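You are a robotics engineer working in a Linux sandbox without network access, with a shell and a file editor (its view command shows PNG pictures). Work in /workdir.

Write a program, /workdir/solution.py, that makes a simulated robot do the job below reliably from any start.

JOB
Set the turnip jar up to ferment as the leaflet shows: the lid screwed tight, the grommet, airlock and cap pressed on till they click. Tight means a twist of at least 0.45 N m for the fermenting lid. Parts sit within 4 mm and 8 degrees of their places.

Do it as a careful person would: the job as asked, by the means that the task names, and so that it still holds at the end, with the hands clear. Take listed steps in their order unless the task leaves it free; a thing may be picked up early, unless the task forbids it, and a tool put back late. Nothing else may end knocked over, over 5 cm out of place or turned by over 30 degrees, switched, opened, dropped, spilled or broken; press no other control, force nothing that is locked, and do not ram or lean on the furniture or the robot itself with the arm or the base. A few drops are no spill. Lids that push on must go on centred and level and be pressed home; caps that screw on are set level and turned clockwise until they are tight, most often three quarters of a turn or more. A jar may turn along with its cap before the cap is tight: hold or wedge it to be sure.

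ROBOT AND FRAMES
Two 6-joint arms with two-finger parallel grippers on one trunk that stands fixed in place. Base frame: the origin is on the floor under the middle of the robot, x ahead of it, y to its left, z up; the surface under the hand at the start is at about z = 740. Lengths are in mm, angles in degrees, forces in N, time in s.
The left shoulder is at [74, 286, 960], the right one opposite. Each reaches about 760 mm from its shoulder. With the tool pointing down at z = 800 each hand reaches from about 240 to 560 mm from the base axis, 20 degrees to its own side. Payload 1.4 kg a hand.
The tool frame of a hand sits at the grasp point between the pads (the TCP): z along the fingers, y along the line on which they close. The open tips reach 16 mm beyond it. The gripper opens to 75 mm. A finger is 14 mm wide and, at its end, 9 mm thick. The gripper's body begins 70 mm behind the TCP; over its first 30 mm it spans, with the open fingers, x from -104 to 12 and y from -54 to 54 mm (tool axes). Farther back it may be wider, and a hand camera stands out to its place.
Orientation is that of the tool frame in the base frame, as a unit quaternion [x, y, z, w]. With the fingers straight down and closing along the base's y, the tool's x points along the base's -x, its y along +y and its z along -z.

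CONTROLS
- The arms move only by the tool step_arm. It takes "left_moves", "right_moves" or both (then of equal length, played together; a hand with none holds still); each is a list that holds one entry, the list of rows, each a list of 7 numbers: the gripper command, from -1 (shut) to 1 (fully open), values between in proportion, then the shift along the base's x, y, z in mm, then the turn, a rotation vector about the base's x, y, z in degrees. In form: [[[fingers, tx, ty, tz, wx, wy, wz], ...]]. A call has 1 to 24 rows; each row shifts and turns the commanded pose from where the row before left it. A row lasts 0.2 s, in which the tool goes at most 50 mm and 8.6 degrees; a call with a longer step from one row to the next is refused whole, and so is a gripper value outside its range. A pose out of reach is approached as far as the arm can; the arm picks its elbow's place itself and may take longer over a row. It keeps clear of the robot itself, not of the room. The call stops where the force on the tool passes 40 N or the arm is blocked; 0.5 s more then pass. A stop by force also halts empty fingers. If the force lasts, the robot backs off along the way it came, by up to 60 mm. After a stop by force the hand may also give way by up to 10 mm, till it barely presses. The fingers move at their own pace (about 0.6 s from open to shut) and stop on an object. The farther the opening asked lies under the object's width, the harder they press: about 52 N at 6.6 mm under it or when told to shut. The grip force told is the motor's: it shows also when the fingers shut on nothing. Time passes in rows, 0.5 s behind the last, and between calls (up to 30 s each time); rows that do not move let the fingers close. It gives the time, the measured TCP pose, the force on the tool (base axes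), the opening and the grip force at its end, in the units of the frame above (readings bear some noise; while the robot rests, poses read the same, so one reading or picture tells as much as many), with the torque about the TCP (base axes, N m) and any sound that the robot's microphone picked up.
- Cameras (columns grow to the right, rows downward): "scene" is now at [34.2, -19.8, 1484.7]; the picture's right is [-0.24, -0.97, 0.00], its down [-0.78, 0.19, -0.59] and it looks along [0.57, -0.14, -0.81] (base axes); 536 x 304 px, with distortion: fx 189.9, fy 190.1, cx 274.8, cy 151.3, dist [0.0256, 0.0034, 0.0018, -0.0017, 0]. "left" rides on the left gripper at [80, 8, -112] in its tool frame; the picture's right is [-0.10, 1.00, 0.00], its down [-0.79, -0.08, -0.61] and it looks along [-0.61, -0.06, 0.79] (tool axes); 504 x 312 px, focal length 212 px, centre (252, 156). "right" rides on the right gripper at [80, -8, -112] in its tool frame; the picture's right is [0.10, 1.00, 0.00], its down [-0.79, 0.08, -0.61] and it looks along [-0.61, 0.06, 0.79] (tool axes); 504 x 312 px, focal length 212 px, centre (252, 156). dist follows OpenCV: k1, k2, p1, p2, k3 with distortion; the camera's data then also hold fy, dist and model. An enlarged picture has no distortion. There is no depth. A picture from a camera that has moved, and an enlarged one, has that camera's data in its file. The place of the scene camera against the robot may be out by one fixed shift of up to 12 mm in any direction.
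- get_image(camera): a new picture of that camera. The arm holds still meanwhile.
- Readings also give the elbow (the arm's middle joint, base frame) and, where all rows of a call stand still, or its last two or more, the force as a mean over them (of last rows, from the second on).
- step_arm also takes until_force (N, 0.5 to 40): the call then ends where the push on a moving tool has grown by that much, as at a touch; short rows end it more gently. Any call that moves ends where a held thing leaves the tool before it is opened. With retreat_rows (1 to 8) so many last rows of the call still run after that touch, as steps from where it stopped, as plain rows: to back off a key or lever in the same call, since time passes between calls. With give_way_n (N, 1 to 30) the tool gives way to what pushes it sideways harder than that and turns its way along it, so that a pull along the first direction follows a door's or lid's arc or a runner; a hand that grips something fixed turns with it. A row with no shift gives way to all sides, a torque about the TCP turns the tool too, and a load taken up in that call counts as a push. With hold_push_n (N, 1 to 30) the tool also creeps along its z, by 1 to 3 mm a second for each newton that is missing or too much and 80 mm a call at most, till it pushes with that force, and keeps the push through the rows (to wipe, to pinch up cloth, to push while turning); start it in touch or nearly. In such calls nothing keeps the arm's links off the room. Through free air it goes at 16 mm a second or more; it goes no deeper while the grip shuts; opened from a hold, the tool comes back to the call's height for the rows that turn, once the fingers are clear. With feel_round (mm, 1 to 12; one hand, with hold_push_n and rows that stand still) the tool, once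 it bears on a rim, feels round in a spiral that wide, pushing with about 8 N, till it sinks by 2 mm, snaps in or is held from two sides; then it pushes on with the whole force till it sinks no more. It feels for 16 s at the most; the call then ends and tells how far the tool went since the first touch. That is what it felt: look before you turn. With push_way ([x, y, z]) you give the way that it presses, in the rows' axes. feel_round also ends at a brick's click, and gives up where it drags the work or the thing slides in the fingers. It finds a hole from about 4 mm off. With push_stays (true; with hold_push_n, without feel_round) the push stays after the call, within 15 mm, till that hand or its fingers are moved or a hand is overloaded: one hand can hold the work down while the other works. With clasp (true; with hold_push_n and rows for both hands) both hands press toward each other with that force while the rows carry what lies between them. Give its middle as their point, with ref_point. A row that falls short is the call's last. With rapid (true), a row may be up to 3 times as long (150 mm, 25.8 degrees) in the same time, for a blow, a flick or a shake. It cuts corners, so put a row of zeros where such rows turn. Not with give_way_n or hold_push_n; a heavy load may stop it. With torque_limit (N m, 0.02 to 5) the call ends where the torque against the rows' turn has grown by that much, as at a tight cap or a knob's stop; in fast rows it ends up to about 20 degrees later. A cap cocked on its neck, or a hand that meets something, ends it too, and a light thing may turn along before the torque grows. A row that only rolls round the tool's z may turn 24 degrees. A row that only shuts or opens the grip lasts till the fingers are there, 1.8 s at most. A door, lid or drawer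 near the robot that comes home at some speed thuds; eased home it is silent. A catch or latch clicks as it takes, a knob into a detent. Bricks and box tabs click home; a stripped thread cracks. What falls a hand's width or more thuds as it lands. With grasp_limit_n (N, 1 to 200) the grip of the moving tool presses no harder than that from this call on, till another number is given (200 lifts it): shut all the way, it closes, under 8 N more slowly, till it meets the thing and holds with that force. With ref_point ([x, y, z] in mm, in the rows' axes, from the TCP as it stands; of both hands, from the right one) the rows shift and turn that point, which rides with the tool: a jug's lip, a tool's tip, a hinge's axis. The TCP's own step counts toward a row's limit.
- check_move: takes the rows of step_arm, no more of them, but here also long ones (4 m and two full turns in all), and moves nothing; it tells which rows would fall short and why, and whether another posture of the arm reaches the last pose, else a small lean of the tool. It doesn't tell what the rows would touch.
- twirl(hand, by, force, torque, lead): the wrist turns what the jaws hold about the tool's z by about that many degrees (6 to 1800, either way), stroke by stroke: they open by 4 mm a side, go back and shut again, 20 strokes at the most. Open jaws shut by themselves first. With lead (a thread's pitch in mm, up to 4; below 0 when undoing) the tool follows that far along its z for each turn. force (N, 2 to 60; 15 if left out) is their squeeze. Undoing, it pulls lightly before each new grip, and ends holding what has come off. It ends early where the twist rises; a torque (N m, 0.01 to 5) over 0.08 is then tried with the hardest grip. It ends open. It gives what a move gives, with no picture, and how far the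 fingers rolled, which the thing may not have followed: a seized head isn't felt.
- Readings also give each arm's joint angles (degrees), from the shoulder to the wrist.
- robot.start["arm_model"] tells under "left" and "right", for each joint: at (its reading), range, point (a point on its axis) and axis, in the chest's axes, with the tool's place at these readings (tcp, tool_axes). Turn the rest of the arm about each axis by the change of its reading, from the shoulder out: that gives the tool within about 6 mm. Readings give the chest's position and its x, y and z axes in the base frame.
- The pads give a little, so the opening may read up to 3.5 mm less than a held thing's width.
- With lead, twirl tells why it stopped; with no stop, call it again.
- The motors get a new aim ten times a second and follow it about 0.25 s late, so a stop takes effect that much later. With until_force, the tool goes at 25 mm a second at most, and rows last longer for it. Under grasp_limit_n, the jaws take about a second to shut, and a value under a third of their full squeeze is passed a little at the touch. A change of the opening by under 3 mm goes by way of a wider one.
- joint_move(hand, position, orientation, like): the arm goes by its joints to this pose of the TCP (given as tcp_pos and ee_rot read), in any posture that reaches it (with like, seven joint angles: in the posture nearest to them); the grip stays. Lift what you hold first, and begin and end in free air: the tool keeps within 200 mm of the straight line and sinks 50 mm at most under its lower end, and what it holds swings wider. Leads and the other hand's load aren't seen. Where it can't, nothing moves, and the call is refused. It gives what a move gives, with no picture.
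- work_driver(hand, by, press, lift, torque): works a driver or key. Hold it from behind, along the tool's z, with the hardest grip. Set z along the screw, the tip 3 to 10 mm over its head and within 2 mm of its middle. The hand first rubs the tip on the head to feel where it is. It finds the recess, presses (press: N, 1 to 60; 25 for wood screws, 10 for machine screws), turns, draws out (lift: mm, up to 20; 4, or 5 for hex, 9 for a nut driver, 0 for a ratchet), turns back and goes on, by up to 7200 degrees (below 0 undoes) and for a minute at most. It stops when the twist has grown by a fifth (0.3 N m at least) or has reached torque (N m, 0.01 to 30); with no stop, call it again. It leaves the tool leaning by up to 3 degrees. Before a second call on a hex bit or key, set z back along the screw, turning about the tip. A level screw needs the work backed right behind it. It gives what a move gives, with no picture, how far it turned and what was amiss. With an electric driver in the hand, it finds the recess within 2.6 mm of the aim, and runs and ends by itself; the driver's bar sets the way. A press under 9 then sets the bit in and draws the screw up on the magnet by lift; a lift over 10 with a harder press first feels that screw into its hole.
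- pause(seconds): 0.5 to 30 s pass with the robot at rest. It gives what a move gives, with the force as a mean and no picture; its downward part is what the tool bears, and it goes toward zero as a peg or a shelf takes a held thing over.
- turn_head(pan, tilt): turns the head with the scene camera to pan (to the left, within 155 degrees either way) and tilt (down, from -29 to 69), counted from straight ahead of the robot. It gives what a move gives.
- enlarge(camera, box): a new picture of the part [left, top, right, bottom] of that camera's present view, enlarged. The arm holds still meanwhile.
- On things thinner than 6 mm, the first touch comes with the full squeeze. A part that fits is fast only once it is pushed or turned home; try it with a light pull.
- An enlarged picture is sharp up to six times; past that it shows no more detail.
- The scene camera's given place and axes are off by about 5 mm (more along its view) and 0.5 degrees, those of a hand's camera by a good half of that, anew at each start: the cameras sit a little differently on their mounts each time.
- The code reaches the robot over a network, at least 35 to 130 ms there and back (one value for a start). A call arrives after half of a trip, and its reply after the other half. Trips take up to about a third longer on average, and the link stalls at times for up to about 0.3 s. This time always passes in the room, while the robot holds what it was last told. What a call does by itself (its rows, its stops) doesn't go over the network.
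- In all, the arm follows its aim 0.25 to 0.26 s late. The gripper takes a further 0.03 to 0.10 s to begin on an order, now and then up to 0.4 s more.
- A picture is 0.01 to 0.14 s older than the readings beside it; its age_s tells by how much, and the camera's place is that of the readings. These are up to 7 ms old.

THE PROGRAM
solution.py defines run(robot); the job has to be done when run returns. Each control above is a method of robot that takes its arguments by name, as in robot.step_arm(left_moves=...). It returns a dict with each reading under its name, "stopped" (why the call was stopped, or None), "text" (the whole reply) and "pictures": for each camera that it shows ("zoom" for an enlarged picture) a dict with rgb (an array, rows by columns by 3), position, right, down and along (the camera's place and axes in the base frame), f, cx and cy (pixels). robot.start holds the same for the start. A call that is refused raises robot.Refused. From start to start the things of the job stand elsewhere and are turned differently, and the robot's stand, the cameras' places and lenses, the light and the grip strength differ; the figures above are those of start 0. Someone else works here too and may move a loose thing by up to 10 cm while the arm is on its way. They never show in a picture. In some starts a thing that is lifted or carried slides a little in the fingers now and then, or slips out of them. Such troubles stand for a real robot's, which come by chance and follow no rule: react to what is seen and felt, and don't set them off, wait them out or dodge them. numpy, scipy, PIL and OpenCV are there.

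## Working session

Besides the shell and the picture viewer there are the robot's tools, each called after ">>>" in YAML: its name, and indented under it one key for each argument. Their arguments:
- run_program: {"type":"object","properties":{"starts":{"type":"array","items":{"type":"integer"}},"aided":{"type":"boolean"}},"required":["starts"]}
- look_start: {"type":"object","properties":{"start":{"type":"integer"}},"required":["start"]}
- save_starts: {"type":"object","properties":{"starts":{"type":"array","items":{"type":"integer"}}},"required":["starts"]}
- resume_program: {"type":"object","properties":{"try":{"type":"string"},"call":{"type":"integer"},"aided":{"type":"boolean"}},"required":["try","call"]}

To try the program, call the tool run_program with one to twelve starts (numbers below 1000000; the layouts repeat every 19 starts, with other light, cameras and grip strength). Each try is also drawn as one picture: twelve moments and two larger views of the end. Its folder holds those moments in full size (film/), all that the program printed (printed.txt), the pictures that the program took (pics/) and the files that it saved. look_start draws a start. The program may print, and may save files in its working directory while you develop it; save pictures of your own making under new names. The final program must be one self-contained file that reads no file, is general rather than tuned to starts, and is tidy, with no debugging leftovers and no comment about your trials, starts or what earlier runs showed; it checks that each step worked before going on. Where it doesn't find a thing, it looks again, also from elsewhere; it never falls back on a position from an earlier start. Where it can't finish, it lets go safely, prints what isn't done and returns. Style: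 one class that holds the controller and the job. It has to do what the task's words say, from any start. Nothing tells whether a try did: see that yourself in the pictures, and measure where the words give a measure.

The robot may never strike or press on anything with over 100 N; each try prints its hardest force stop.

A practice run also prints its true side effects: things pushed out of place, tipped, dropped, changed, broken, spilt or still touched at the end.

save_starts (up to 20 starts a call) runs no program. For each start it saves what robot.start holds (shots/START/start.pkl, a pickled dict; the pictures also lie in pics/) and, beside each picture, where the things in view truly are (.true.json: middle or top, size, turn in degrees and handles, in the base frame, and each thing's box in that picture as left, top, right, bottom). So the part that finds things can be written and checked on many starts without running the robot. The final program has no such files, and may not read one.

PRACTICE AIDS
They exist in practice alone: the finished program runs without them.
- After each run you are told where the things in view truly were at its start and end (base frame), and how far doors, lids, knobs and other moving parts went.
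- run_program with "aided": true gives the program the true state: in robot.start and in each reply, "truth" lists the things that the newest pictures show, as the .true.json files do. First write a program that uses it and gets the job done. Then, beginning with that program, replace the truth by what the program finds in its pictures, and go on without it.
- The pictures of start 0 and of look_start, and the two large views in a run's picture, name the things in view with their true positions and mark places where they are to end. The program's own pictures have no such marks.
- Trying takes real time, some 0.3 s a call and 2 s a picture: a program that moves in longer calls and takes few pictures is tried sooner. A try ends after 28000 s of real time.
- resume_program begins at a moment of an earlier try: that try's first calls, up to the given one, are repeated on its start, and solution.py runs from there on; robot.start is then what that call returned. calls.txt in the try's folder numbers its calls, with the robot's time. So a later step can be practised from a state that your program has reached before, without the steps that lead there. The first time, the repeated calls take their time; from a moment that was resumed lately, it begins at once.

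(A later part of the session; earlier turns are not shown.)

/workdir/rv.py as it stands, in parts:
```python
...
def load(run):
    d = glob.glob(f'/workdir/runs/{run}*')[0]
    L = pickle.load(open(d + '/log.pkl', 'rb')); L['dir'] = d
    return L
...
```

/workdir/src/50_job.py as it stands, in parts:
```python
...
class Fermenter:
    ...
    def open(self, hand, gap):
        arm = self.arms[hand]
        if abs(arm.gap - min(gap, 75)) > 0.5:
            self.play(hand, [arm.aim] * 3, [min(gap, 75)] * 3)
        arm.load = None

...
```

>>> run_program:
  starts: [200,201,202,203,204,205,206,207]

```text
start 200: the program ran to its end; ended at 1256 s after 641 calls; force stops 0; side effects: none; picture: runs/058_start200/film.png
truly, at the start (base frame, mm): turnip jar middle [450.0, -82.0, 815.0], turned -178.0 degrees; pickle follower middle [319.0, 73.0, 769.0], turned -117.0 degrees; stoneware weight middle [510.0, 287.0, 755.0], turned -28.0 degrees; stoneware weight middle [315.0, 264.0, 747.0], turned 86.0 degrees; jar gasket middle [531.0, 110.0, 761.0], turned -90.0 degrees; airlock bell middle [427.0, -196.0, 765.0], turned -160.0 degrees; fermenting lid middle [548.0, -435.0, 765.0], turned -24.0 degrees; lid grommet middle [306.0, -36.0, 750.0], turned 48.0 degrees; airlock cup middle [397.0, -407.0, 782.0], turned -101.0 degrees; airlock cap middle [330.0, -229.0, 752.0], turned -15.0 degrees; grey fermenting board middle [476.0, -305.0, 754.0], turned -90.0 degrees; white fermenting board middle [476.0, 165.0, 748.0], turned -90.0 degrees
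truly, at the end (base frame, mm): turnip jar middle [431.0, -97.0, 815.0], turned 70.0 degrees; pickle follower middle [439.0, -75.0, 862.0], turned 129.0 degrees; stoneware weight middle [439.0, -75.0, 863.0], turned 100.0 degrees; stoneware weight middle [438.0, -75.0, 849.0], turned 3.0 degrees; jar gasket middle [438.0, -76.0, 888.0], turned 125.0 degrees; airlock bell middle [437.0, -76.0, 951.0], turned 139.0 degrees; fermenting lid middle [438.0, -77.0, 895.0], turned 108.0 degrees; lid grommet middle [438.0, -77.0, 914.0], turned 19.0 degrees; airlock cup middle [438.0, -77.0, 940.0], turned -50.0 degrees; airlock cap middle [439.0, -77.0, 973.0], turned 56.0 degrees; grey fermenting board middle [476.0, -305.0, 754.0], turned -90.0 degrees; white fermenting board middle [477.0, 164.0, 748.0], turned -90.0 degrees
Trouble: the weight does not go in
The jar is set up.

start 201: the program ran to its end; ended at 1369 s after 667 calls; force stops 0; side effects: none; picture: runs/058_start201/film.png
truly, at the start (base frame, mm): turnip jar middle [476.0, 86.0, 815.0], turned 170.0 degrees; pickle follower middle [272.0, 385.0, 769.0], turned 165.0 degrees; stoneware weight middle [261.0, 240.0, 747.0], turned 174.0 degrees; stoneware weight middle [298.0, 100.0, 747.0], turned 119.0 degrees; jar gasket middle [481.0, 260.0, 761.0], turned -90.0 degrees; airlock bell middle [376.0, -305.0, 757.0], turned 89.0 degrees; fermenting lid middle [483.0, -71.0, 766.0], turned -158.0 degrees; lid grommet middle [371.0, -17.0, 750.0], turned -150.0 degrees; airlock cup middle [299.0, -262.0, 782.0], turned 112.0 degrees; airlock cap middle [528.0, -274.0, 755.0], turned -73.0 degrees; grey fermenting board middle [426.0, -155.0, 754.0], turned -90.0 degrees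; white fermenting board middle [426.0, 315.0, 748.0], turned -90.0 degrees; fermenting leaflet middle [671.0, -21.0, 873.0], turned -90.0 degrees
truly, at the end (base frame, mm): turnip jar middle [433.0, 70.0, 815.0], turned 45.0 degrees; pickle follower middle [448.0, 85.0, 862.0], turned -79.0 degrees; jar gasket middle [447.0, 85.0, 888.0], turned 131.0 degrees; airlock bell middle [447.0, 88.0, 951.0], turned 140.0 degrees; fermenting lid middle [447.0, 85.0, 895.0], turned -97.0 degrees; lid grommet middle [447.0, 85.0, 914.0], turned 166.0 degrees; airlock cup middle [447.0, 85.0, 940.0], turned 80.0 degrees; airlock cap middle [448.0, 85.0, 973.0], turned -23.0 degrees; white fermenting board middle [426.0, 315.0, 748.0], turned -90.0 degrees; grey fermenting board middle [426.0, -155.0, 754.0], turned -90.0 degrees
Trouble: the grommet does not go in
Trouble: the grommet does not go in
Trouble: the cup does not go in
Trouble: the cup does not go in
The jar is set up.

start 202: the program ran to its end; ended at 1119 s after 557 calls; force stops 0; side effects: none; picture: runs/058_start202/film.png
truly, at the start (base frame, mm): turnip jar middle [486.0, -21.0, 815.0], turned -118.0 degrees; pickle follower middle [384.0, 167.0, 770.0], turned 90.0 degrees; stoneware weight middle [385.0, 293.0, 753.0], turned -60.0 degrees; stoneware weight middle [600.0, 256.0, 755.0], turned 62.0 degrees; jar gasket middle [581.0, 160.0, 761.0], turned -90.0 degrees; airlock bell middle [507.0, -361.0, 765.0], turned 153.0 degrees; fermenting lid middle [583.0, -212.0, 766.0], turned 92.0 degrees; lid grommet middle [376.0, -147.0, 750.0], turned 168.0 degrees; airlock cup middle [472.0, -190.0, 782.0], turned -109.0 degrees; airlock cap middle [387.0, -420.0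, 747.0], turned -165.0 degrees; grey fermenting board middle [530.0, -264.0, 754.0], turned -88.0 degrees; white fermenting board middle [526.0, 215.0, 748.0], turned -90.0 degrees
truly, at the end (base frame, mm): turnip jar middle [487.0, -22.0, 815.0], turned -120.0 degrees; pickle follower middle [479.0, -40.0, 862.0], turned 65.0 degrees; stoneware weight middle [479.0, -40.0, 863.0], turned -88.0 degrees; stoneware weight middle [478.0, -40.0, 849.0], turned 29.0 degrees; jar gasket middle [477.0, -40.0, 888.0], turned -115.0 degrees; airlock bell middle [477.0, -39.0, 951.0], turned -166.0 degrees; fermenting lid middle [477.0, -40.0, 895.0], turned -86.0 degrees; lid grommet middle [477.0, -40.0, 914.0], turned 168.0 degrees; airlock cup middle [477.0, -40.0, 940.0], turned -94.0 degrees; airlock cap middle [477.0, -40.0, 973.0], turned -145.0 degrees
Trouble: the weight is not where it was seen
The jar is set up.

start 203: the program ran to its end; ended at 1224 s after 578 calls; force stops 0; side effects: none; picture: runs/058_start203/film.png
truly, at the start (base frame, mm): turnip jar middle [486.0, 30.0, 815.0], turned -90.0 degrees; pickle follower middle [359.0, 215.0, 772.0], turned -171.0 degrees; stoneware weight middle [351.0, 416.0, 747.0], turned -72.0 degrees; stoneware weight middle [506.0, 366.0, 755.0], turned 39.0 degrees; jar gasket middle [520.0, 238.0, 761.0], turned -81.0 degrees; airlock bell middle [376.0, -191.0, 765.0], turned -5.0 degrees; fermenting lid middle [360.0, 64.0, 758.0], turned -83.0 degrees; lid grommet middle [313.0, -129.0, 750.0], turned -15.0 degrees; airlock cup middle [562.0, -337.0, 774.0], turned 134.0 degrees; airlock cap middle [580.0, -9.0, 747.0], turned -76.0 degrees; white fermenting board middle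 [458.0, 284.0, 748.0], turned -81.0 degrees; grey fermenting board middle [476.0, -205.0, 754.0], turned -90.0 degrees
truly, at the end (base frame, mm): turnip jar middle [487.0, 29.0, 815.0], turned -109.0 degrees; pickle follower middle [481.0, 8.0, 862.0], turned 150.0 degrees; stoneware weight middle [481.0, 8.0, 863.0], turned 149.0 degrees; stoneware weight middle [481.0, 8.0, 849.0], turned -20.0 degrees; jar gasket middle [480.0, 9.0, 888.0], turned -135.0 degrees; airlock bell middle [479.0, 9.0, 951.0], turned 16.0 degrees; fermenting lid middle [480.0, 10.0, 895.0], turned 82.0 degrees; airlock cup middle [480.0, 10.0, 940.0], turned 177.0 degrees; airlock cap middle [480.0, 10.0, 973.0], turned 142.0 degrees; white fermenting board middle [458.0, 284.0, 748.0], turned -81.0 degrees; grey fermenting board middle [476.0, -205.0, 754.0], turned -90.0 degrees
The jar is set up.

start 204: the program ran to its end; ended at 1478 s after 702 calls; force stops 0; side effects: none; picture: runs/058_start204/film.png
truly, at the start (base frame, mm): turnip jar middle [488.0, 85.0, 815.0], turned 163.0 degrees; pickle follower middle [342.0, 304.0, 772.0], turned 26.0 degrees; stoneware weight middle [475.0, 397.0, 755.0], turned -166.0 degrees; stoneware weight middle [369.0, 477.0, 754.0], turned 140.0 degrees; jar gasket middle [502.0, 280.0, 761.0], turned -97.0 degrees; airlock bell middle [316.0, -265.0, 750.0], turned 91.0 degrees; fermenting lid middle [589.0, -276.0, 763.0], turned 11.0 degrees; lid grommet middle [340.0, 86.0, 750.0], turned -109.0 degrees; airlock cup middle [354.0, -18.0, 774.0], turned 115.0 degrees; airlock cap middle [314.0, -179.0, 747.0], turned -137.0 degrees; grey fermenting board middle [476.0, -155.0, 754.0], turned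 -90.0 degrees; white fermenting board middle [454.0, 341.0, 748.0], turned -97.0 degrees
truly, at the end (base frame, mm): turnip jar middle [501.0, 113.0, 815.0], turned 58.0 degrees; pickle follower middle [515.0, 127.0, 862.0], turned -87.0 degrees; stoneware weight middle [515.0, 127.0, 849.0], turned 55.0 degrees; jar gasket middle [512.0, 130.0, 888.0], turned 141.0 degrees; airlock bell middle [512.0, 132.0, 951.0], turned -95.0 degrees; fermenting lid middle [512.0, 131.0, 895.0], turned 149.0 degrees; lid grommet middle [512.0, 131.0, 914.0], turned -92.0 degrees; airlock cup middle [512.0, 131.0, 940.0], turned 145.0 degrees; airlock cap middle [512.0, 131.0, 973.0], turned -35.0 degrees; white fermenting board middle [454.0, 341.0, 748.0], turned -97.0 degrees
Trouble: the lid does not go in
Trouble: the lid is not where it was seen
Trouble: the lid is not where it was seen
Trouble: the jar is not where it was seen
Trouble: the fingers do not get down to the cap
Trouble: the fingers do not get down to the cap
The jar is set up.

start 205: the program ran to its end; ended at 1129 s after 541 calls; force stops 0; side effects: none; picture: runs/058_start205/film.png
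truly, at the start (base frame, mm): turnip jar middle [431.0, -123.0, 815.0], turned -99.0 degrees; pickle follower middle [330.0, 227.0, 772.0], turned -9.0 degrees; stoneware weight middle [311.0, -57.0, 747.0], turned 28.0 degrees; stoneware weight middle [441.0, 232.0, 755.0], turned 95.0 degrees; jar gasket middle [481.0, 60.0, 761.0], turned -90.0 degrees; airlock bell middle [564.0, -120.0, 757.0], turned -25.0 degrees; fermenting lid middle [499.0, -289.0, 766.0], turned 107.0 degrees; lid grommet middle [279.0, -389.0, 751.0], turned -72.0 degrees; airlock cup middle [350.0, -512.0, 774.0], turned -28.0 degrees; airlock cap middle [505.0, -451.0, 755.0], turned 170.0 degrees; grey fermenting board middle [426.0, -355.0, 754.0], turned -90.0 degrees; white fermenting board middle [426.0, 115.0, 748.0], turned -90.0 degrees
truly, at the end (base frame, mm): turnip jar middle [434.0, -124.0, 815.0], turned -104.0 degrees; pickle follower middle [428.0, -143.0, 862.0], turned -13.0 degrees; stoneware weight middle [428.0, -143.0, 849.0], turned -7.0 degrees; stoneware weight middle [428.0, -143.0, 863.0], turned 70.0 degrees; jar gasket middle [429.0, -145.0, 888.0], turned -112.0 degrees; airlock bell middle [428.0, -146.0, 951.0], turned -15.0 degrees; fermenting lid middle [429.0, -145.0, 895.0], turned -64.0 degrees; lid grommet middle [429.0, -145.0, 914.0], turned 74.0 degrees; airlock cup middle [429.0, -145.0, 940.0], turned 32.0 degrees; airlock cap middle [429.0, -144.0, 973.0], turned -140.0 degrees; grey fermenting board middle [426.0, -355.0, 754.0], turned -90.0 degrees
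The jar is set up.

start 206: the program ran to its end; ended at 1250 s after 635 calls; force stops 0; side effects: none; picture: runs/058_start206/film.png
truly, at the start (base frame, mm): turnip jar middle [481.0, -19.0, 815.0], turned 27.0 degrees; pickle follower middle [329.0, 65.0, 768.0], turned 176.0 degrees; stoneware weight middle [304.0, 277.0, 747.0], turned 86.0 degrees; stoneware weight middle [487.0, 343.0, 753.0], turned 142.0 degrees; jar gasket middle [531.0, 160.0, 761.0], turned -90.0 degrees; airlock bell middle [311.0, -148.0, 757.0], turned -77.0 degrees; fermenting lid middle [544.0, -203.0, 766.0], turned 86.0 degrees; lid grommet middle [470.0, -282.0, 758.0], turned 13.0 degrees; airlock cup middle [332.0, -372.0, 774.0], turned 22.0 degrees; airlock cap middle [578.0, -390.0, 752.0], turned 12.0 degrees; white fermenting board middle [476.0, 215.0, 748.0], turned -90.0 degrees; grey fermenting board middle [485.0, -249.0, 754.0], turned -94.0 degrees
truly, at the end (base frame, mm): turnip jar middle [434.0, 24.0, 815.0], turned -26.0 degrees; pickle follower middle [454.0, 16.0, 862.0], turned 109.0 degrees; stoneware weight middle [453.0, 16.0, 863.0], turned -6.0 degrees; jar gasket middle [453.0, 15.0, 888.0], turned -156.0 degrees; airlock bell middle [451.0, 14.0, 951.0], turned -87.0 degrees; fermenting lid middle [453.0, 15.0, 895.0], turned -118.0 degrees; lid grommet middle [453.0, 15.0, 914.0], turned 52.0 degrees; airlock cup middle [453.0, 15.0, 940.0], turned 103.0 degrees; airlock cap middle [453.0, 15.0, 973.0], turned 113.0 degrees; white fermenting board middle [476.0, 215.0, 748.0], turned -90.0 degrees; grey fermenting board middle [485.0, -249.0, 754.0], turned -94.0 degrees
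The jar is set up.

start 207: the program ran to its end; ended at 1766 s after 856 calls; force stops 0; side effects: none; picture: runs/058_start207/film.png
truly, at the start (base frame, mm): turnip jar middle [450.0, -57.0, 815.0], turned -119.0 degrees; pickle follower middle [448.0, 100.0, 772.0], turned 2.0 degrees; stoneware weight middle [415.0, 192.0, 755.0], turned 171.0 degrees; stoneware weight middle [558.0, 330.0, 752.0], turned -44.0 degrees; jar gasket middle [596.0, 138.0, 761.0], turned -86.0 degrees; airlock bell middle [681.0, -396.0, 750.0], turned -96.0 degrees; fermenting lid middle [615.0, -151.0, 763.0], turned 152.0 degrees; lid grommet middle [494.0, -284.0, 758.0], turned 46.0 degrees; airlock cup middle [375.0, -390.0, 774.0], turned 0.0 degrees; airlock cap middle [381.0, -198.0, 752.0], turned 137.0 degrees; grey fermenting board middle [526.0, -305.0, 754.0], turned -90.0 degrees; white fermenting board middle [537.0, 189.0, 748.0], turned -86.0 degrees
truly, at the end (base frame, mm): turnip jar middle [449.0, -57.0, 815.0], turned -130.0 degrees; pickle follower middle [436.0, -73.0, 862.0], turned -31.0 degrees; stoneware weight middle [436.0, -73.0, 849.0], turned 139.0 degrees; stoneware weight middle [435.0, -74.0, 863.0], turned -175.0 degrees; jar gasket middle [435.0, -73.0, 888.0], turned -125.0 degrees; airlock bell middle [433.0, -73.0, 951.0], turned 172.0 degrees; fermenting lid middle [435.0, -73.0, 895.0], turned -35.0 degrees; lid grommet middle [435.0, -73.0, 914.0], turned 77.0 degrees; airlock cup middle [435.0, -73.0, 940.0], turned 40.0 degrees; airlock cap middle [381.0, -198.0, 752.0], turned 137.0 degrees; grey fermenting board middle [526.0, -305.0, 754.0], turned -90.0 degrees
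Trouble: the bell has not gone home
Trouble: the fingers shut to 34.2 mm, not on 21
Trouble: the fingers do not get down to the bell
Trouble: the bell has not gone home
Trouble: the bell is not where it was seen
Trouble: the bell is not to be seen
Trouble: the bell is not to be seen
Trouble: the bell is not to be seen
Not done: bell, cap
```

```bash
cd /workdir; ls runs/058_start207 runs/058_start207/film; ls runs/058_start207/pics | grep png | wc -l; head -5 runs/058_start207/calls.txt | cut -c1-300; ls runs/058_start207/pics | grep png | tail -130 | tr '\n' ' '
```

```text
runs/058_start207:
calls.txt
film
film.png
pics
printed.txt
solution.py

runs/058_start207/film:
00_0s.png
01_68s.png
02_107s.png
03_185s.png
04_292s.png
05_406s.png
06_631s.png
07_824s.png
08_1018s.png
09_1275s.png
10_1492s.png
11_1766s.png
283
1 1.2 s turn_head
2 4.0 s step_arm
3 7.3 s step_arm
4 7.4 s get_image
5 7.6 s enlarge
595_zoom.png 596_zoom.png 597_zoom.png 598_zoom.png 599_zoom.png 600_zoom.png 602_zoom.png 606_zoom.png 611_zoom.png 613_zoom.png 617_zoom.png 618_zoom.png 638_zoom.png 644_zoom.png 645_zoom.png 646_zoom.png 647_zoom.png 648_zoom.png 649_zoom.png 650_zoom.png 651_zoom.png 653_zoom.png 656_zoom.png 660_zoom.png 669_zoom.png 670_zoom.png 671_zoom.png 672_zoom.png 673_zoom.png 674_zoom.png 675_zoom.png 676_zoom.png 678_zoom.png 683_zoom.png 688_zoom.png 691_zoom.png 698_zoom.png 699_zoom.png 702_zoom.png 707_zoom.png 716_zoom.png 717_zoom.png 718_zoom.png 719_zoom.png 720_zoom.png 721_zoom.png 722_zoom.png 723_zoom.png 726_zoom.png 730_zoom.png 735_zoom.png 738_zoom.png 743_zoom.png 744_zoom.png 756_zoom.png 762_zoom.png 763_zoom.png 764_zoom.png 765_zoom.png 766_zoom.png 767_zoom.png 768_zoom.png 769_zoom.png 771_zoom.png 775_zoom.png 776_zoom.png 777_zoom.png 778_zoom.png 779_zoom.png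 780_zoom.png 781_zoom.png 782_zoom.png 784_zoom.png 787_zoom.png 791_zoom.png 793_zoom.png 796_zoom.png 798_zoom.png 801_zoom.png 803_zoom.png 806_zoom.png 808_zoom.png 811_zoom.png 813_zoom.png 816_zoom.png 818_zoom.png 822_zoom.png 823_zoom.png 824_zoom.png 825_zoom.png 826_zoom.png 827_zoom.png 828_zoom.png 829_zoom.png 832_zoom.png 835_zoom.png 838_zoom.png 840_zoom.png 843_zoom.png 845_zoom.png 848_zoom.png 850_zoom.png 853_zoom.png 855_zoom.png 858_zoom.png 860_zoom.png 863_zoom.png 865_zoom.png 870_zoom.png 871_zoom.png 872_zoom.png 873_zoom.png 874_zoom.png 875_zoom.png 876_zoom.png 877_zoom.png 879_zoom.png 882_zoom.png 885_zoom.png 887_zoom.png 890_zoom.png 892_zoom.png 895_zoom.png 897_zoom.png 900_zoom.png 902_zoom.png 905_zoom.png 907_zoom.png 911_zoom.png 913_zoom.png 
```

View /workdir/runs/058_start207/film.png

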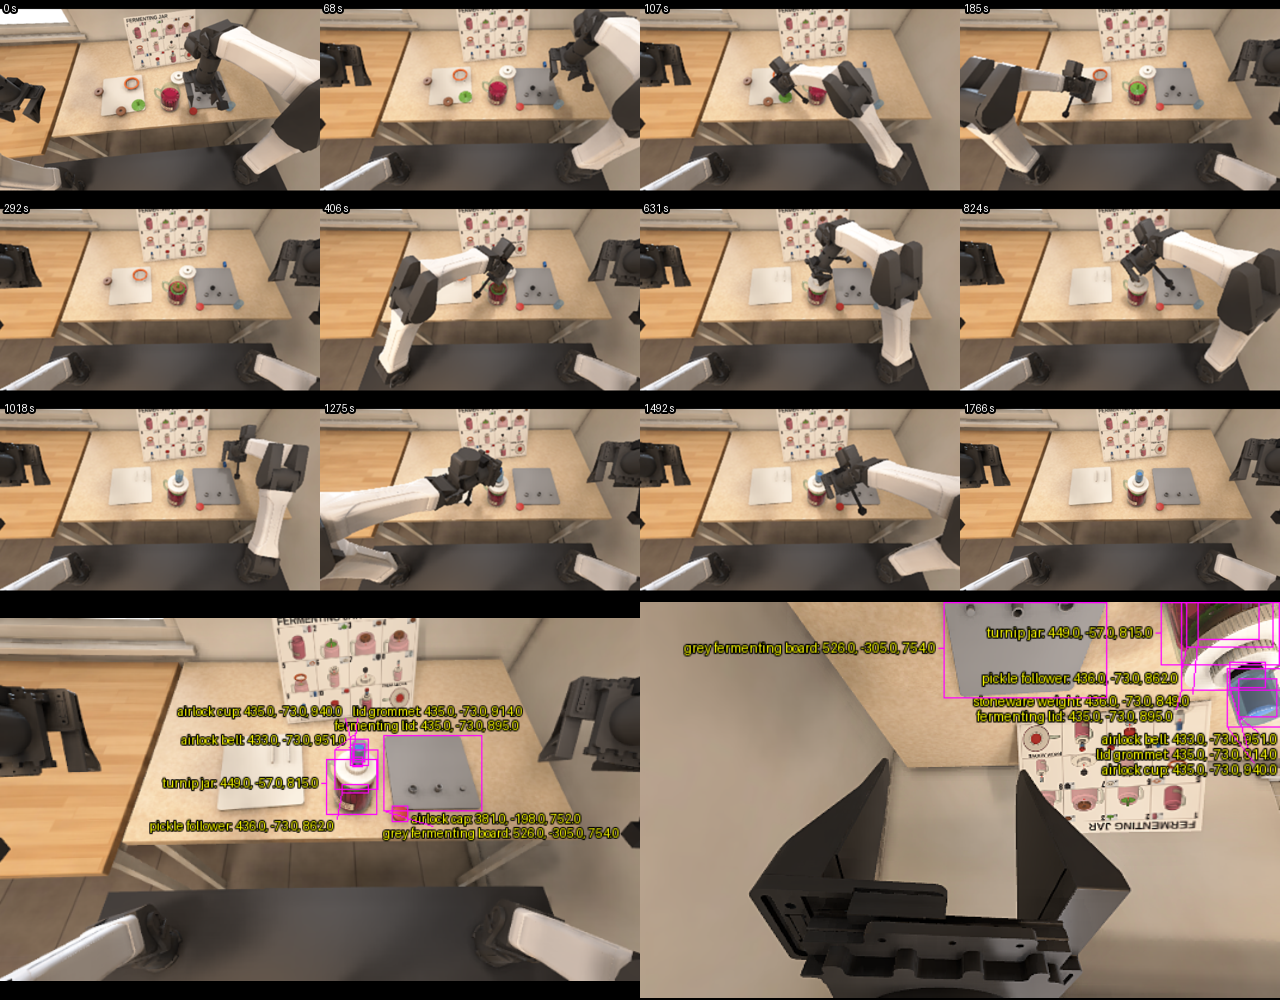

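```bash
cd /workdir && cat > tmp/sheet.py <<'E'
import sys, glob, json, cv2, numpy as np
d, a, b = sys.argv[1], int(sys.argv[2]), int(sys.argv[3]); W = int(sys.argv[4]) if len(sys.argv) > 4 else 320
tiles = []
for f in sorted(glob.glob(f'runs/{d}/pics/*.png'), key=lambda f: int(f.split('/')[-1].split('_')[0])):
    n = int(f.split('/')[-1].split('_')[0])
    if a <= n <= b:
        j = json.load(open(f[:-4] + '.json'))
        if j.get('position', [0, 0, 0])[2] > 1400: continue
        im = cv2.resize(cv2.imread(f), (W, W * 62 // 100), interpolation=cv2.INTER_AREA)
        cv2.putText(im, str(n), (4, 16), 0, 0.55, (0, 255, 255), 2); tiles.append(im)
c = 1280 // W
while len(tiles) % c: tiles.append(np.zeros_like(tiles[0]))
cv2.imwrite('tmp/a.png', np.vstack([np.hstack(tiles[i:i + c]) for i in range(0, len(tiles), c)]))
E
cat runs/058_start207/pics/638_zoom.json | head -c 600; python tmp/sheet.py 058_start207 600 793 256
```

```text
{"position": [326.8, -134.6, 1114.1], "right": [-0.5581, 0.8285, -0.0459], "down": [0.2964, 0.2507, 0.9216], "along": [0.775, 0.5006, -0.3855], "f": 680.6, "cx": 258.7, "cy": 459.5, "age_s": 0.048}
```

View /workdir/tmp/a.png

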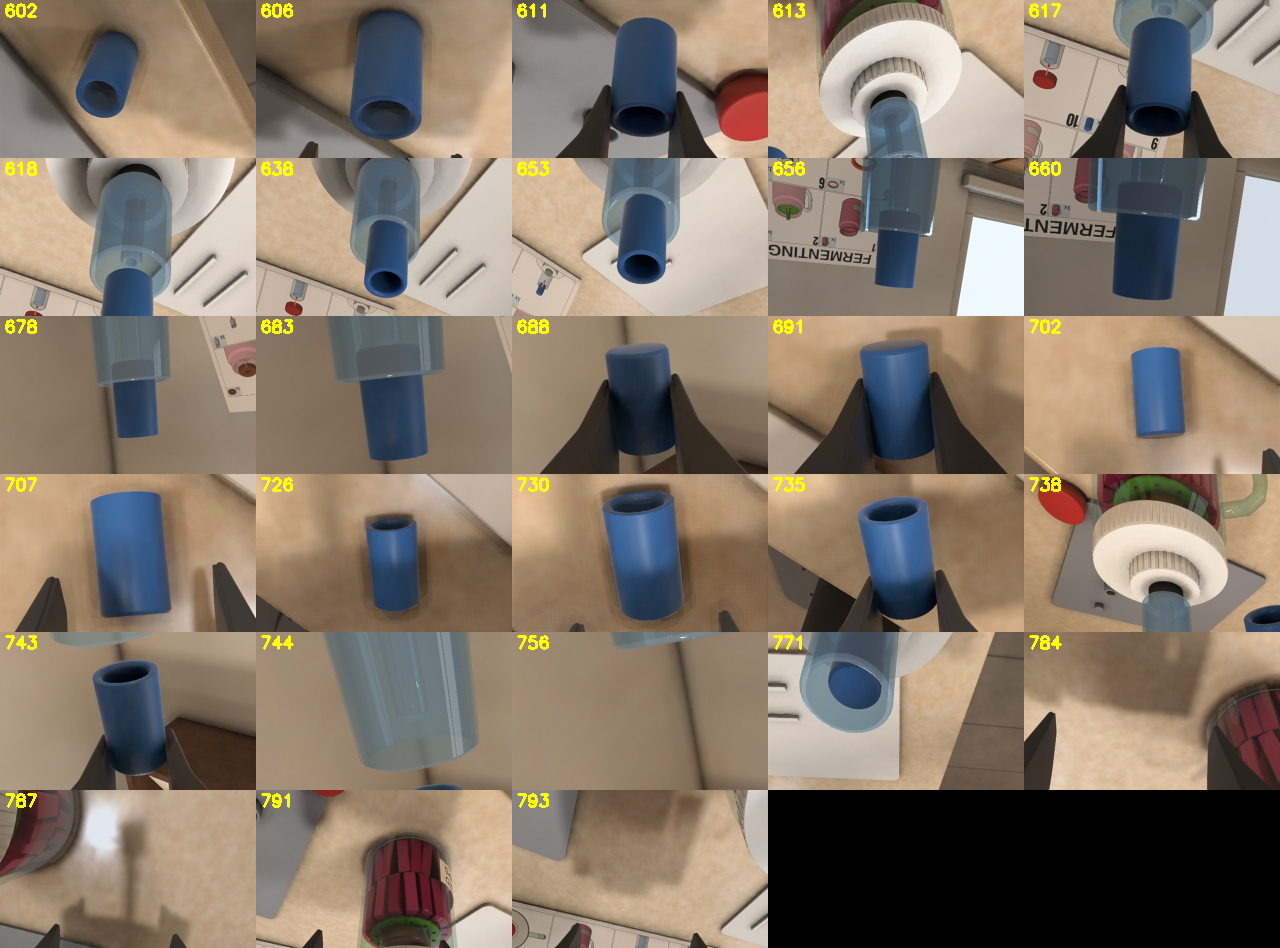

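```bash
cd /workdir && grep -n "def closed_end_of" -A32 src/*.py | cut -d- -f3- | cut -c1-140; grep -n "'bell'" src/20_shapes.py; grep -n "def make_view" -A25 src/30_vision.py | cut -d- -f2-; cat rv.py | head -40; ls tmp/*.py | tr '\n' ' '; python - <<'E'
import cv2, numpy as np
a=[cv2.imread(f'runs/058_start207/pics/{n}_zoom.png') for n in (602,606)]
cv2.imwrite('tmp/a.png', np.hstack(a))
E
```

```text
src/32_survey.py:214:def closed_end_of(name, part, view):
    """The way that the closed end of the bell or the cap points, if the picture shows one of its ends well enough.

    An open end is darker inside than on its rim, and that of the cap is shaded unevenly too.
    """
    end = part.axis * np.sign((view.eye - part.at) @ part.axis)
    middle = part.at + SHAPES[name].height / 2 * end
    if angle(view.eye - middle, end) > (58 if name == 'bell' else 78):
        return None
    radii = (2.5, 5.0, 7.0, 9.7) if name == 'bell' else (6.0, 10.0, 12.5, 14.5, 16.5, 19.6)
    rings = np.array(radii)[:, None, None] * [level(heading) for heading in range(0, 360, 15)]
    rgb = sample(view.rgb, project(view, middle + rings @ frame(end).T))
    if name == 'bell':
        return -end if np.percentile(rgb[:-1, :, 2], 25) < 0.65 * np.median(rgb[-1, :, 2]) else end
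    red, spots = np.log(rgb[..., 0] + 0.05), (rings[:-1] + UP).reshape(-1, 3)
    uneven = np.std(red[:-1].ravel() - spots @ np.linalg.lstsq(spots, red[:-1].ravel(), rcond=None)[0])
    return -end if uneven > 0.14 and np.percentile(red[-1] - red[-2], 75) > 0.12 else end

src/95_dev.py:51:def closed_end_of(name, part, view):
    r = _closed(name, part, view); say('closed end', name, r); return r
def sc(f=None): f = f or (DEV.last and DEV.last[1]); return 'sc%.2f/%.2f' % (f.score, f.seen) if f else ''
def yaws(self): return [(short(x), x['centre'][2], x['yaw']) for x in self.now.get('truth') or [] if short(x) in ('lid', 'jar')]
def checkpoint(self, *a):
    state = {k: v for k, v in vars(self).items() if k not in ('robot', 'now')}
    pickle.dump(state, open(f'state_{DEV.n:03d}.pkl', 'wb'))
    say('--- step', len(self.fitted), (ORDER + ['end'])[len(self.fitted)], '%.0fs' % self.now['time_s'], 'cpu%.0f' % (time.process_time() - 
def listing(s): return ' '.join(t.name[:3] + ('' if t.axis[2] > .9 else '_T%.0f' % angle(t.axis, UP)) for t in s.things)
wrap_method('step', lambda *a: None, checkpoint)
wrap_method('survey', lambda s, r: say('survey', listing(s), 'jar', s.jar.at, round(s.handle), s.handle_seen))
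wrap_method('seek', lambda s, r, n: say('seek', listing(s)))
wrap_method('calibrate', lambda s, r, h: say('calib', h, s.cameras[h].error[:9], s.cameras[h].shift, s.arms[h].friction * 10, len(s.sighting
wrap_method('inspect', lambda s, r, h, t, **k: say('inspect', t.name, sc(), versus(t.name, r)))
def a_load(s, r, h):
    l = s.arms[h].load
    say('load', sc(max(DEV.fits, key=lambda f: f.evidence)), 'n%d gap' % len(DEV.fits), s.gap(h), l.at, 'phi%.0f' % heading_of(-l.axis[[2, 0
wrap_method('check_load', a_load)
wrap_method('refit', lambda s, r, v, t, *a, **k: say('refit', t.name, sc(), versus(t.name, DEV.last[1]), (t.at - s.jar.at)[:2] if t.name == 
wrap_method('sight_jar', lambda s, r, h: say('sight', DEV.last[0], sc(), versus(DEV.last[0], DEV.last[1])))
def hd(axes): return heading_of(-axes[:, 0] + axes[:, 2])
def plan_text(r): return f'{r.hand} L{r.hold.level:.0f} a{r.hold.aside:.0f} r{r.hold.roll:.0f} tilt{r.tilt:.0f} cost{r.cost:.1f} to hd{hd(r.
wrap_method('pick', lambda *a: None, lambda s, t, r: say('pick', t.name, 'hd%.0f' % hd(r.axes), plan_text(r)))
wrap_method('plan_onward', lambda s, r, h: say('onward', plan_text(r)))
wrap_method('vantage', lambda s, r, *a: say('vantage', r, s.tool(r).at))
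wrap_method('enter', lambda s, r, h, at, axes, meet: say('enter', r, s.tool(h).at - at, meet))
def a_lean(s, r, h, at, axes, before, force, radius=0.0, rows=4):
    if rows > 1: say('  lean', force, radius or '', s.tool(h).at - at, s.now[h + '_force'], versus(s.arms[h].load.name, s.load_pose(h)))
wrap_method('lean', a_lean)
def stackz(s): return [(short(x)[:3], x['centre'][2], x['tilt']) for x in s.now.get('truth') or [] if short(x) in ('grommet', 'cup', 'cap') 
wrap_method('press_home', lambda s, r, h, name, axes, high: say('press_home', name, 'high%.1f' % high, 'clicks', s.clicks, stackz(s)))
wrap_method('grasp', lambda s, r, h, t, hold, axes, **k: say('grasp', t.name, 'gap', s.gap(h), (s.tool(h).at - tool_at(t, hold, axes)), s.no
wrap_method('sight_placed', lambda s, r, h: say('confirm', s.placed.name, sc(r[0]), 'off', r[0].at - r[1].at, versus(s.placed.name, r[0])))
30:    'bell': shape([(9.5, 0), (10.5, 0), (10.5, 33.1), (9.6, 34), (0, 34), (0, 32), (9.5, 32)], (0, 1, 2)),
36:         'grommet': 173.7, 'cup': 200.0, 'bell': 211.5, 'cap': 232.3}
55:    if name == 'bell':
11:def make_view(picture, table_colour):
    """A picture with its camera, and with its colours taken relative to the table's."""
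    rgb = cv2.GaussianBlur(picture['rgb'].astype(np.float32), (0, 0), 0.8)
    logs = np.log((cv2.GaussianBlur(rgb, (0, 0), 0.8) + 5) / np.float32(table_colour + 5))
    tone = np.dstack([logs[..., 1], logs[..., 0] - logs[..., 1], logs[..., 2] - logs[..., 1]])
    return Data(**vars(lens_of(picture)), rgb=rgb / np.float32(table_colour), tone=tone, alike={},
                hidden=np.zeros(rgb.shape[:2], np.float32))


def table_colour_in(rgb):
    """The colour of the table top: the commonest light, warm colour of a picture."""
    pixels = cv2.blur(rgb.astype(np.float32), (5, 5)).reshape(-1, 3) + 1
    pixels = pixels[pixels[:, 1] > 0.6 * np.percentile(pixels[:, 1], 80)]
    chroma = np.log(pixels[:, [0, 2]] / pixels[:, [1]])
    warmth = chroma[:, 0] - chroma[:, 1]
    centre = np.median(chroma[warmth > np.percentile(warmth, 60)], 0)
    for _ in range(8):
        near = np.linalg.norm(chroma - centre, axis=1) < 0.05
        if not near.any():
            return np.median(pixels, 0)
        centre = chroma[near].mean(0)
    green = np.percentile(pixels[near, 1], 65)
    return green * np.exp([centre[0], 0, centre[1]])


def project(view, points):
"""Offline access to the views of a run: L=load('011'); v=view(L,n); show(L,[n,..],'tmp/a.png')"""
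import glob, pickle, zlib, json, sys
import numpy as np, cv2
for f in sorted(glob.glob('/workdir/src/[1-4]*.py')): exec(open(f).read())
np.set_printoptions(precision=1, suppress=True, linewidth=200)
def load(run):
    d = glob.glob(f'/workdir/runs/{run}*')[0]
    L = pickle.load(open(d + '/log.pkl', 'rb')); L['dir'] = d
    return L
def j_age(L, f): return dict(L['files'])[f].get('age_s', 0)
def picture(L, n):
    c, k, r = L['log'][n - 1 - L['first']]
    name = 'zoom' if c == 'enlarge' else k['camera']
    p = dict(r['pictures'][name])
    if 'files' not in L: L['files'] = [(f[:-5], json.load(open(f))) for f in sorted(glob.glob(L['dir'] + '/pics/*.json'))]
    same = [f for f, j in L['files'] if f.endswith(name) and abs(j['cx'] - p['cx']) < 0.11 and abs(j['cy'] - p['cy']) < 0.11 and abs(j['f'] - p['f']) < 0.11 and norm(np.array(j['position']) - p['position']) < 0.2]
    f = min(same, key=lambda f: abs(j_age(L, f) - p.get('age_s', 0)) * 1000 + abs(int(f.split('/')[-1][:3]) - n) * 0.01)
    p['rgb'] = cv2.imread(f + '.png')[..., ::-1].copy()
    return p
def entry(L, n): return [v for v in L['views'] if v['n'] == n][0]
def view(L, n):
    e = entry(L, n); p = picture(L, n)
    v = make_view(p, e['colour']); v.eye, v.axes, v.raw = e['eye'], e['axes'], p['rgb']
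    v.hidden = np.frombuffer(zlib.decompress(e['hidden']), np.uint8).reshape(v.hidden.shape).astype(np.float32)
    v.fits = e['fits']
    return v
def draw(v, items, others=(), gain=1.3):
    im = np.clip(v.raw[..., ::-1] * gain, 0, 255).astype(np.uint8).copy()
    for (names, at), col in zip(items, [(0, 255, 0), (0, 255, 255), (255, 0, 255), (255, 255, 0)] * 3):
        names = [names] if isinstance(names, str) else names
        mem = stacked(names, at)
        for n, m in mem:
            for x, y in edges_in_view(n, m, v, [*others, *(o for o in mem if o[1] is not m)]).pixels: cv2.circle(im, (int(round(x)), int(round(y))), 1, col, -1)
    return im
def sheet(ims, out='/workdir/tmp/a.png', cols=3, scale=1.0):
    h, w = max(i.shape[0] for i in ims), max(i.shape[1] for i in ims)
    ims = [np.pad(i, ((0, h - i.shape[0]), (0, w - i.shape[1]), (0, 0))) for i in ims]
    ims += [np.zeros_like(ims[0])] * (-len(ims) % cols)
    im = np.vstack([np.hstack(ims[k:k + cols]) for k in range(0, len(ims), cols)])
    cv2.imwrite(out, cv2.resize(im, None, fx=scale, fy=scale, interpolation=cv2.INTER_AREA))
tmp/52_job_old.py tmp/al.py tmp/al2.py tmp/b1.py tmp/b2.py tmp/b3.py tmp/b4.py tmp/blk.py tmp/caph.py tmp/caph2.py tmp/caph3.py tmp/clr.py tmp/cz.py tmp/cz2.py tmp/e.py tmp/e1.py tmp/e2.py tmp/e3.py tmp/ed.py tmp/exp_f.py tmp/f1.py tmp/fm.py tmp/fo.py tmp/g9.py tmp/guard.py tmp/hk.py tmp/hs.py tmp/ht.py tmp/hv.py tmp/hv2.py tmp/j1.py tmp/j3.py tmp/mk.py tmp/p2.py tmp/pathclr.py tmp/ps.py tmp/q.py tmp/q1.py tmp/q2.py tmp/q3.py tmp/q4.py tmp/qs.py tmp/rel.py tmp/rj.py tmp/s1.py tmp/s3.py tmp/s4.py tmp/sheet.py tmp/st.py tmp/t1.py tmp/tl.py tmp/track.py tmp/track2.py tmp/track3.py tmp/v1.py tmp/v2.py tmp/v3.py tmp/v4.py tmp/x.py tmp/x1.py tmp/xc.py tmp/xg.py tmp/xlib.py tmp/xm.py tmp/xp.py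 tmp/xs.py 
```

View /workdir/tmp/a.png

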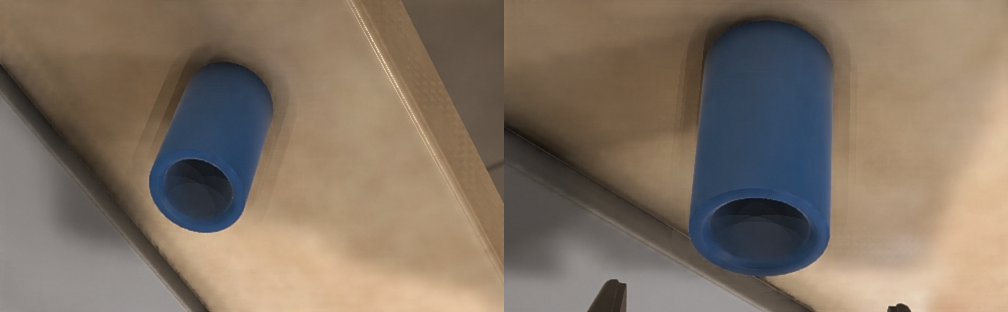

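```bash
cd /workdir && python tmp/sheet.py 058_start207 545 601 320; python tmp/sheet.py 058_start207 545 601 320; ls runs/058_start207/pics | grep -E "^5[4-9].*png" | tr '\n' ' '
```

```text
561_zoom.png 564_zoom.png 565_zoom.png 567_zoom.png 570_zoom.png 574_zoom.png 580_zoom.png 584_zoom.png 591_zoom.png 592_zoom.png 593_zoom.png 594_zoom.png 595_zoom.png 596_zoom.png 597_zoom.png 598_zoom.png 599_zoom.png 
```

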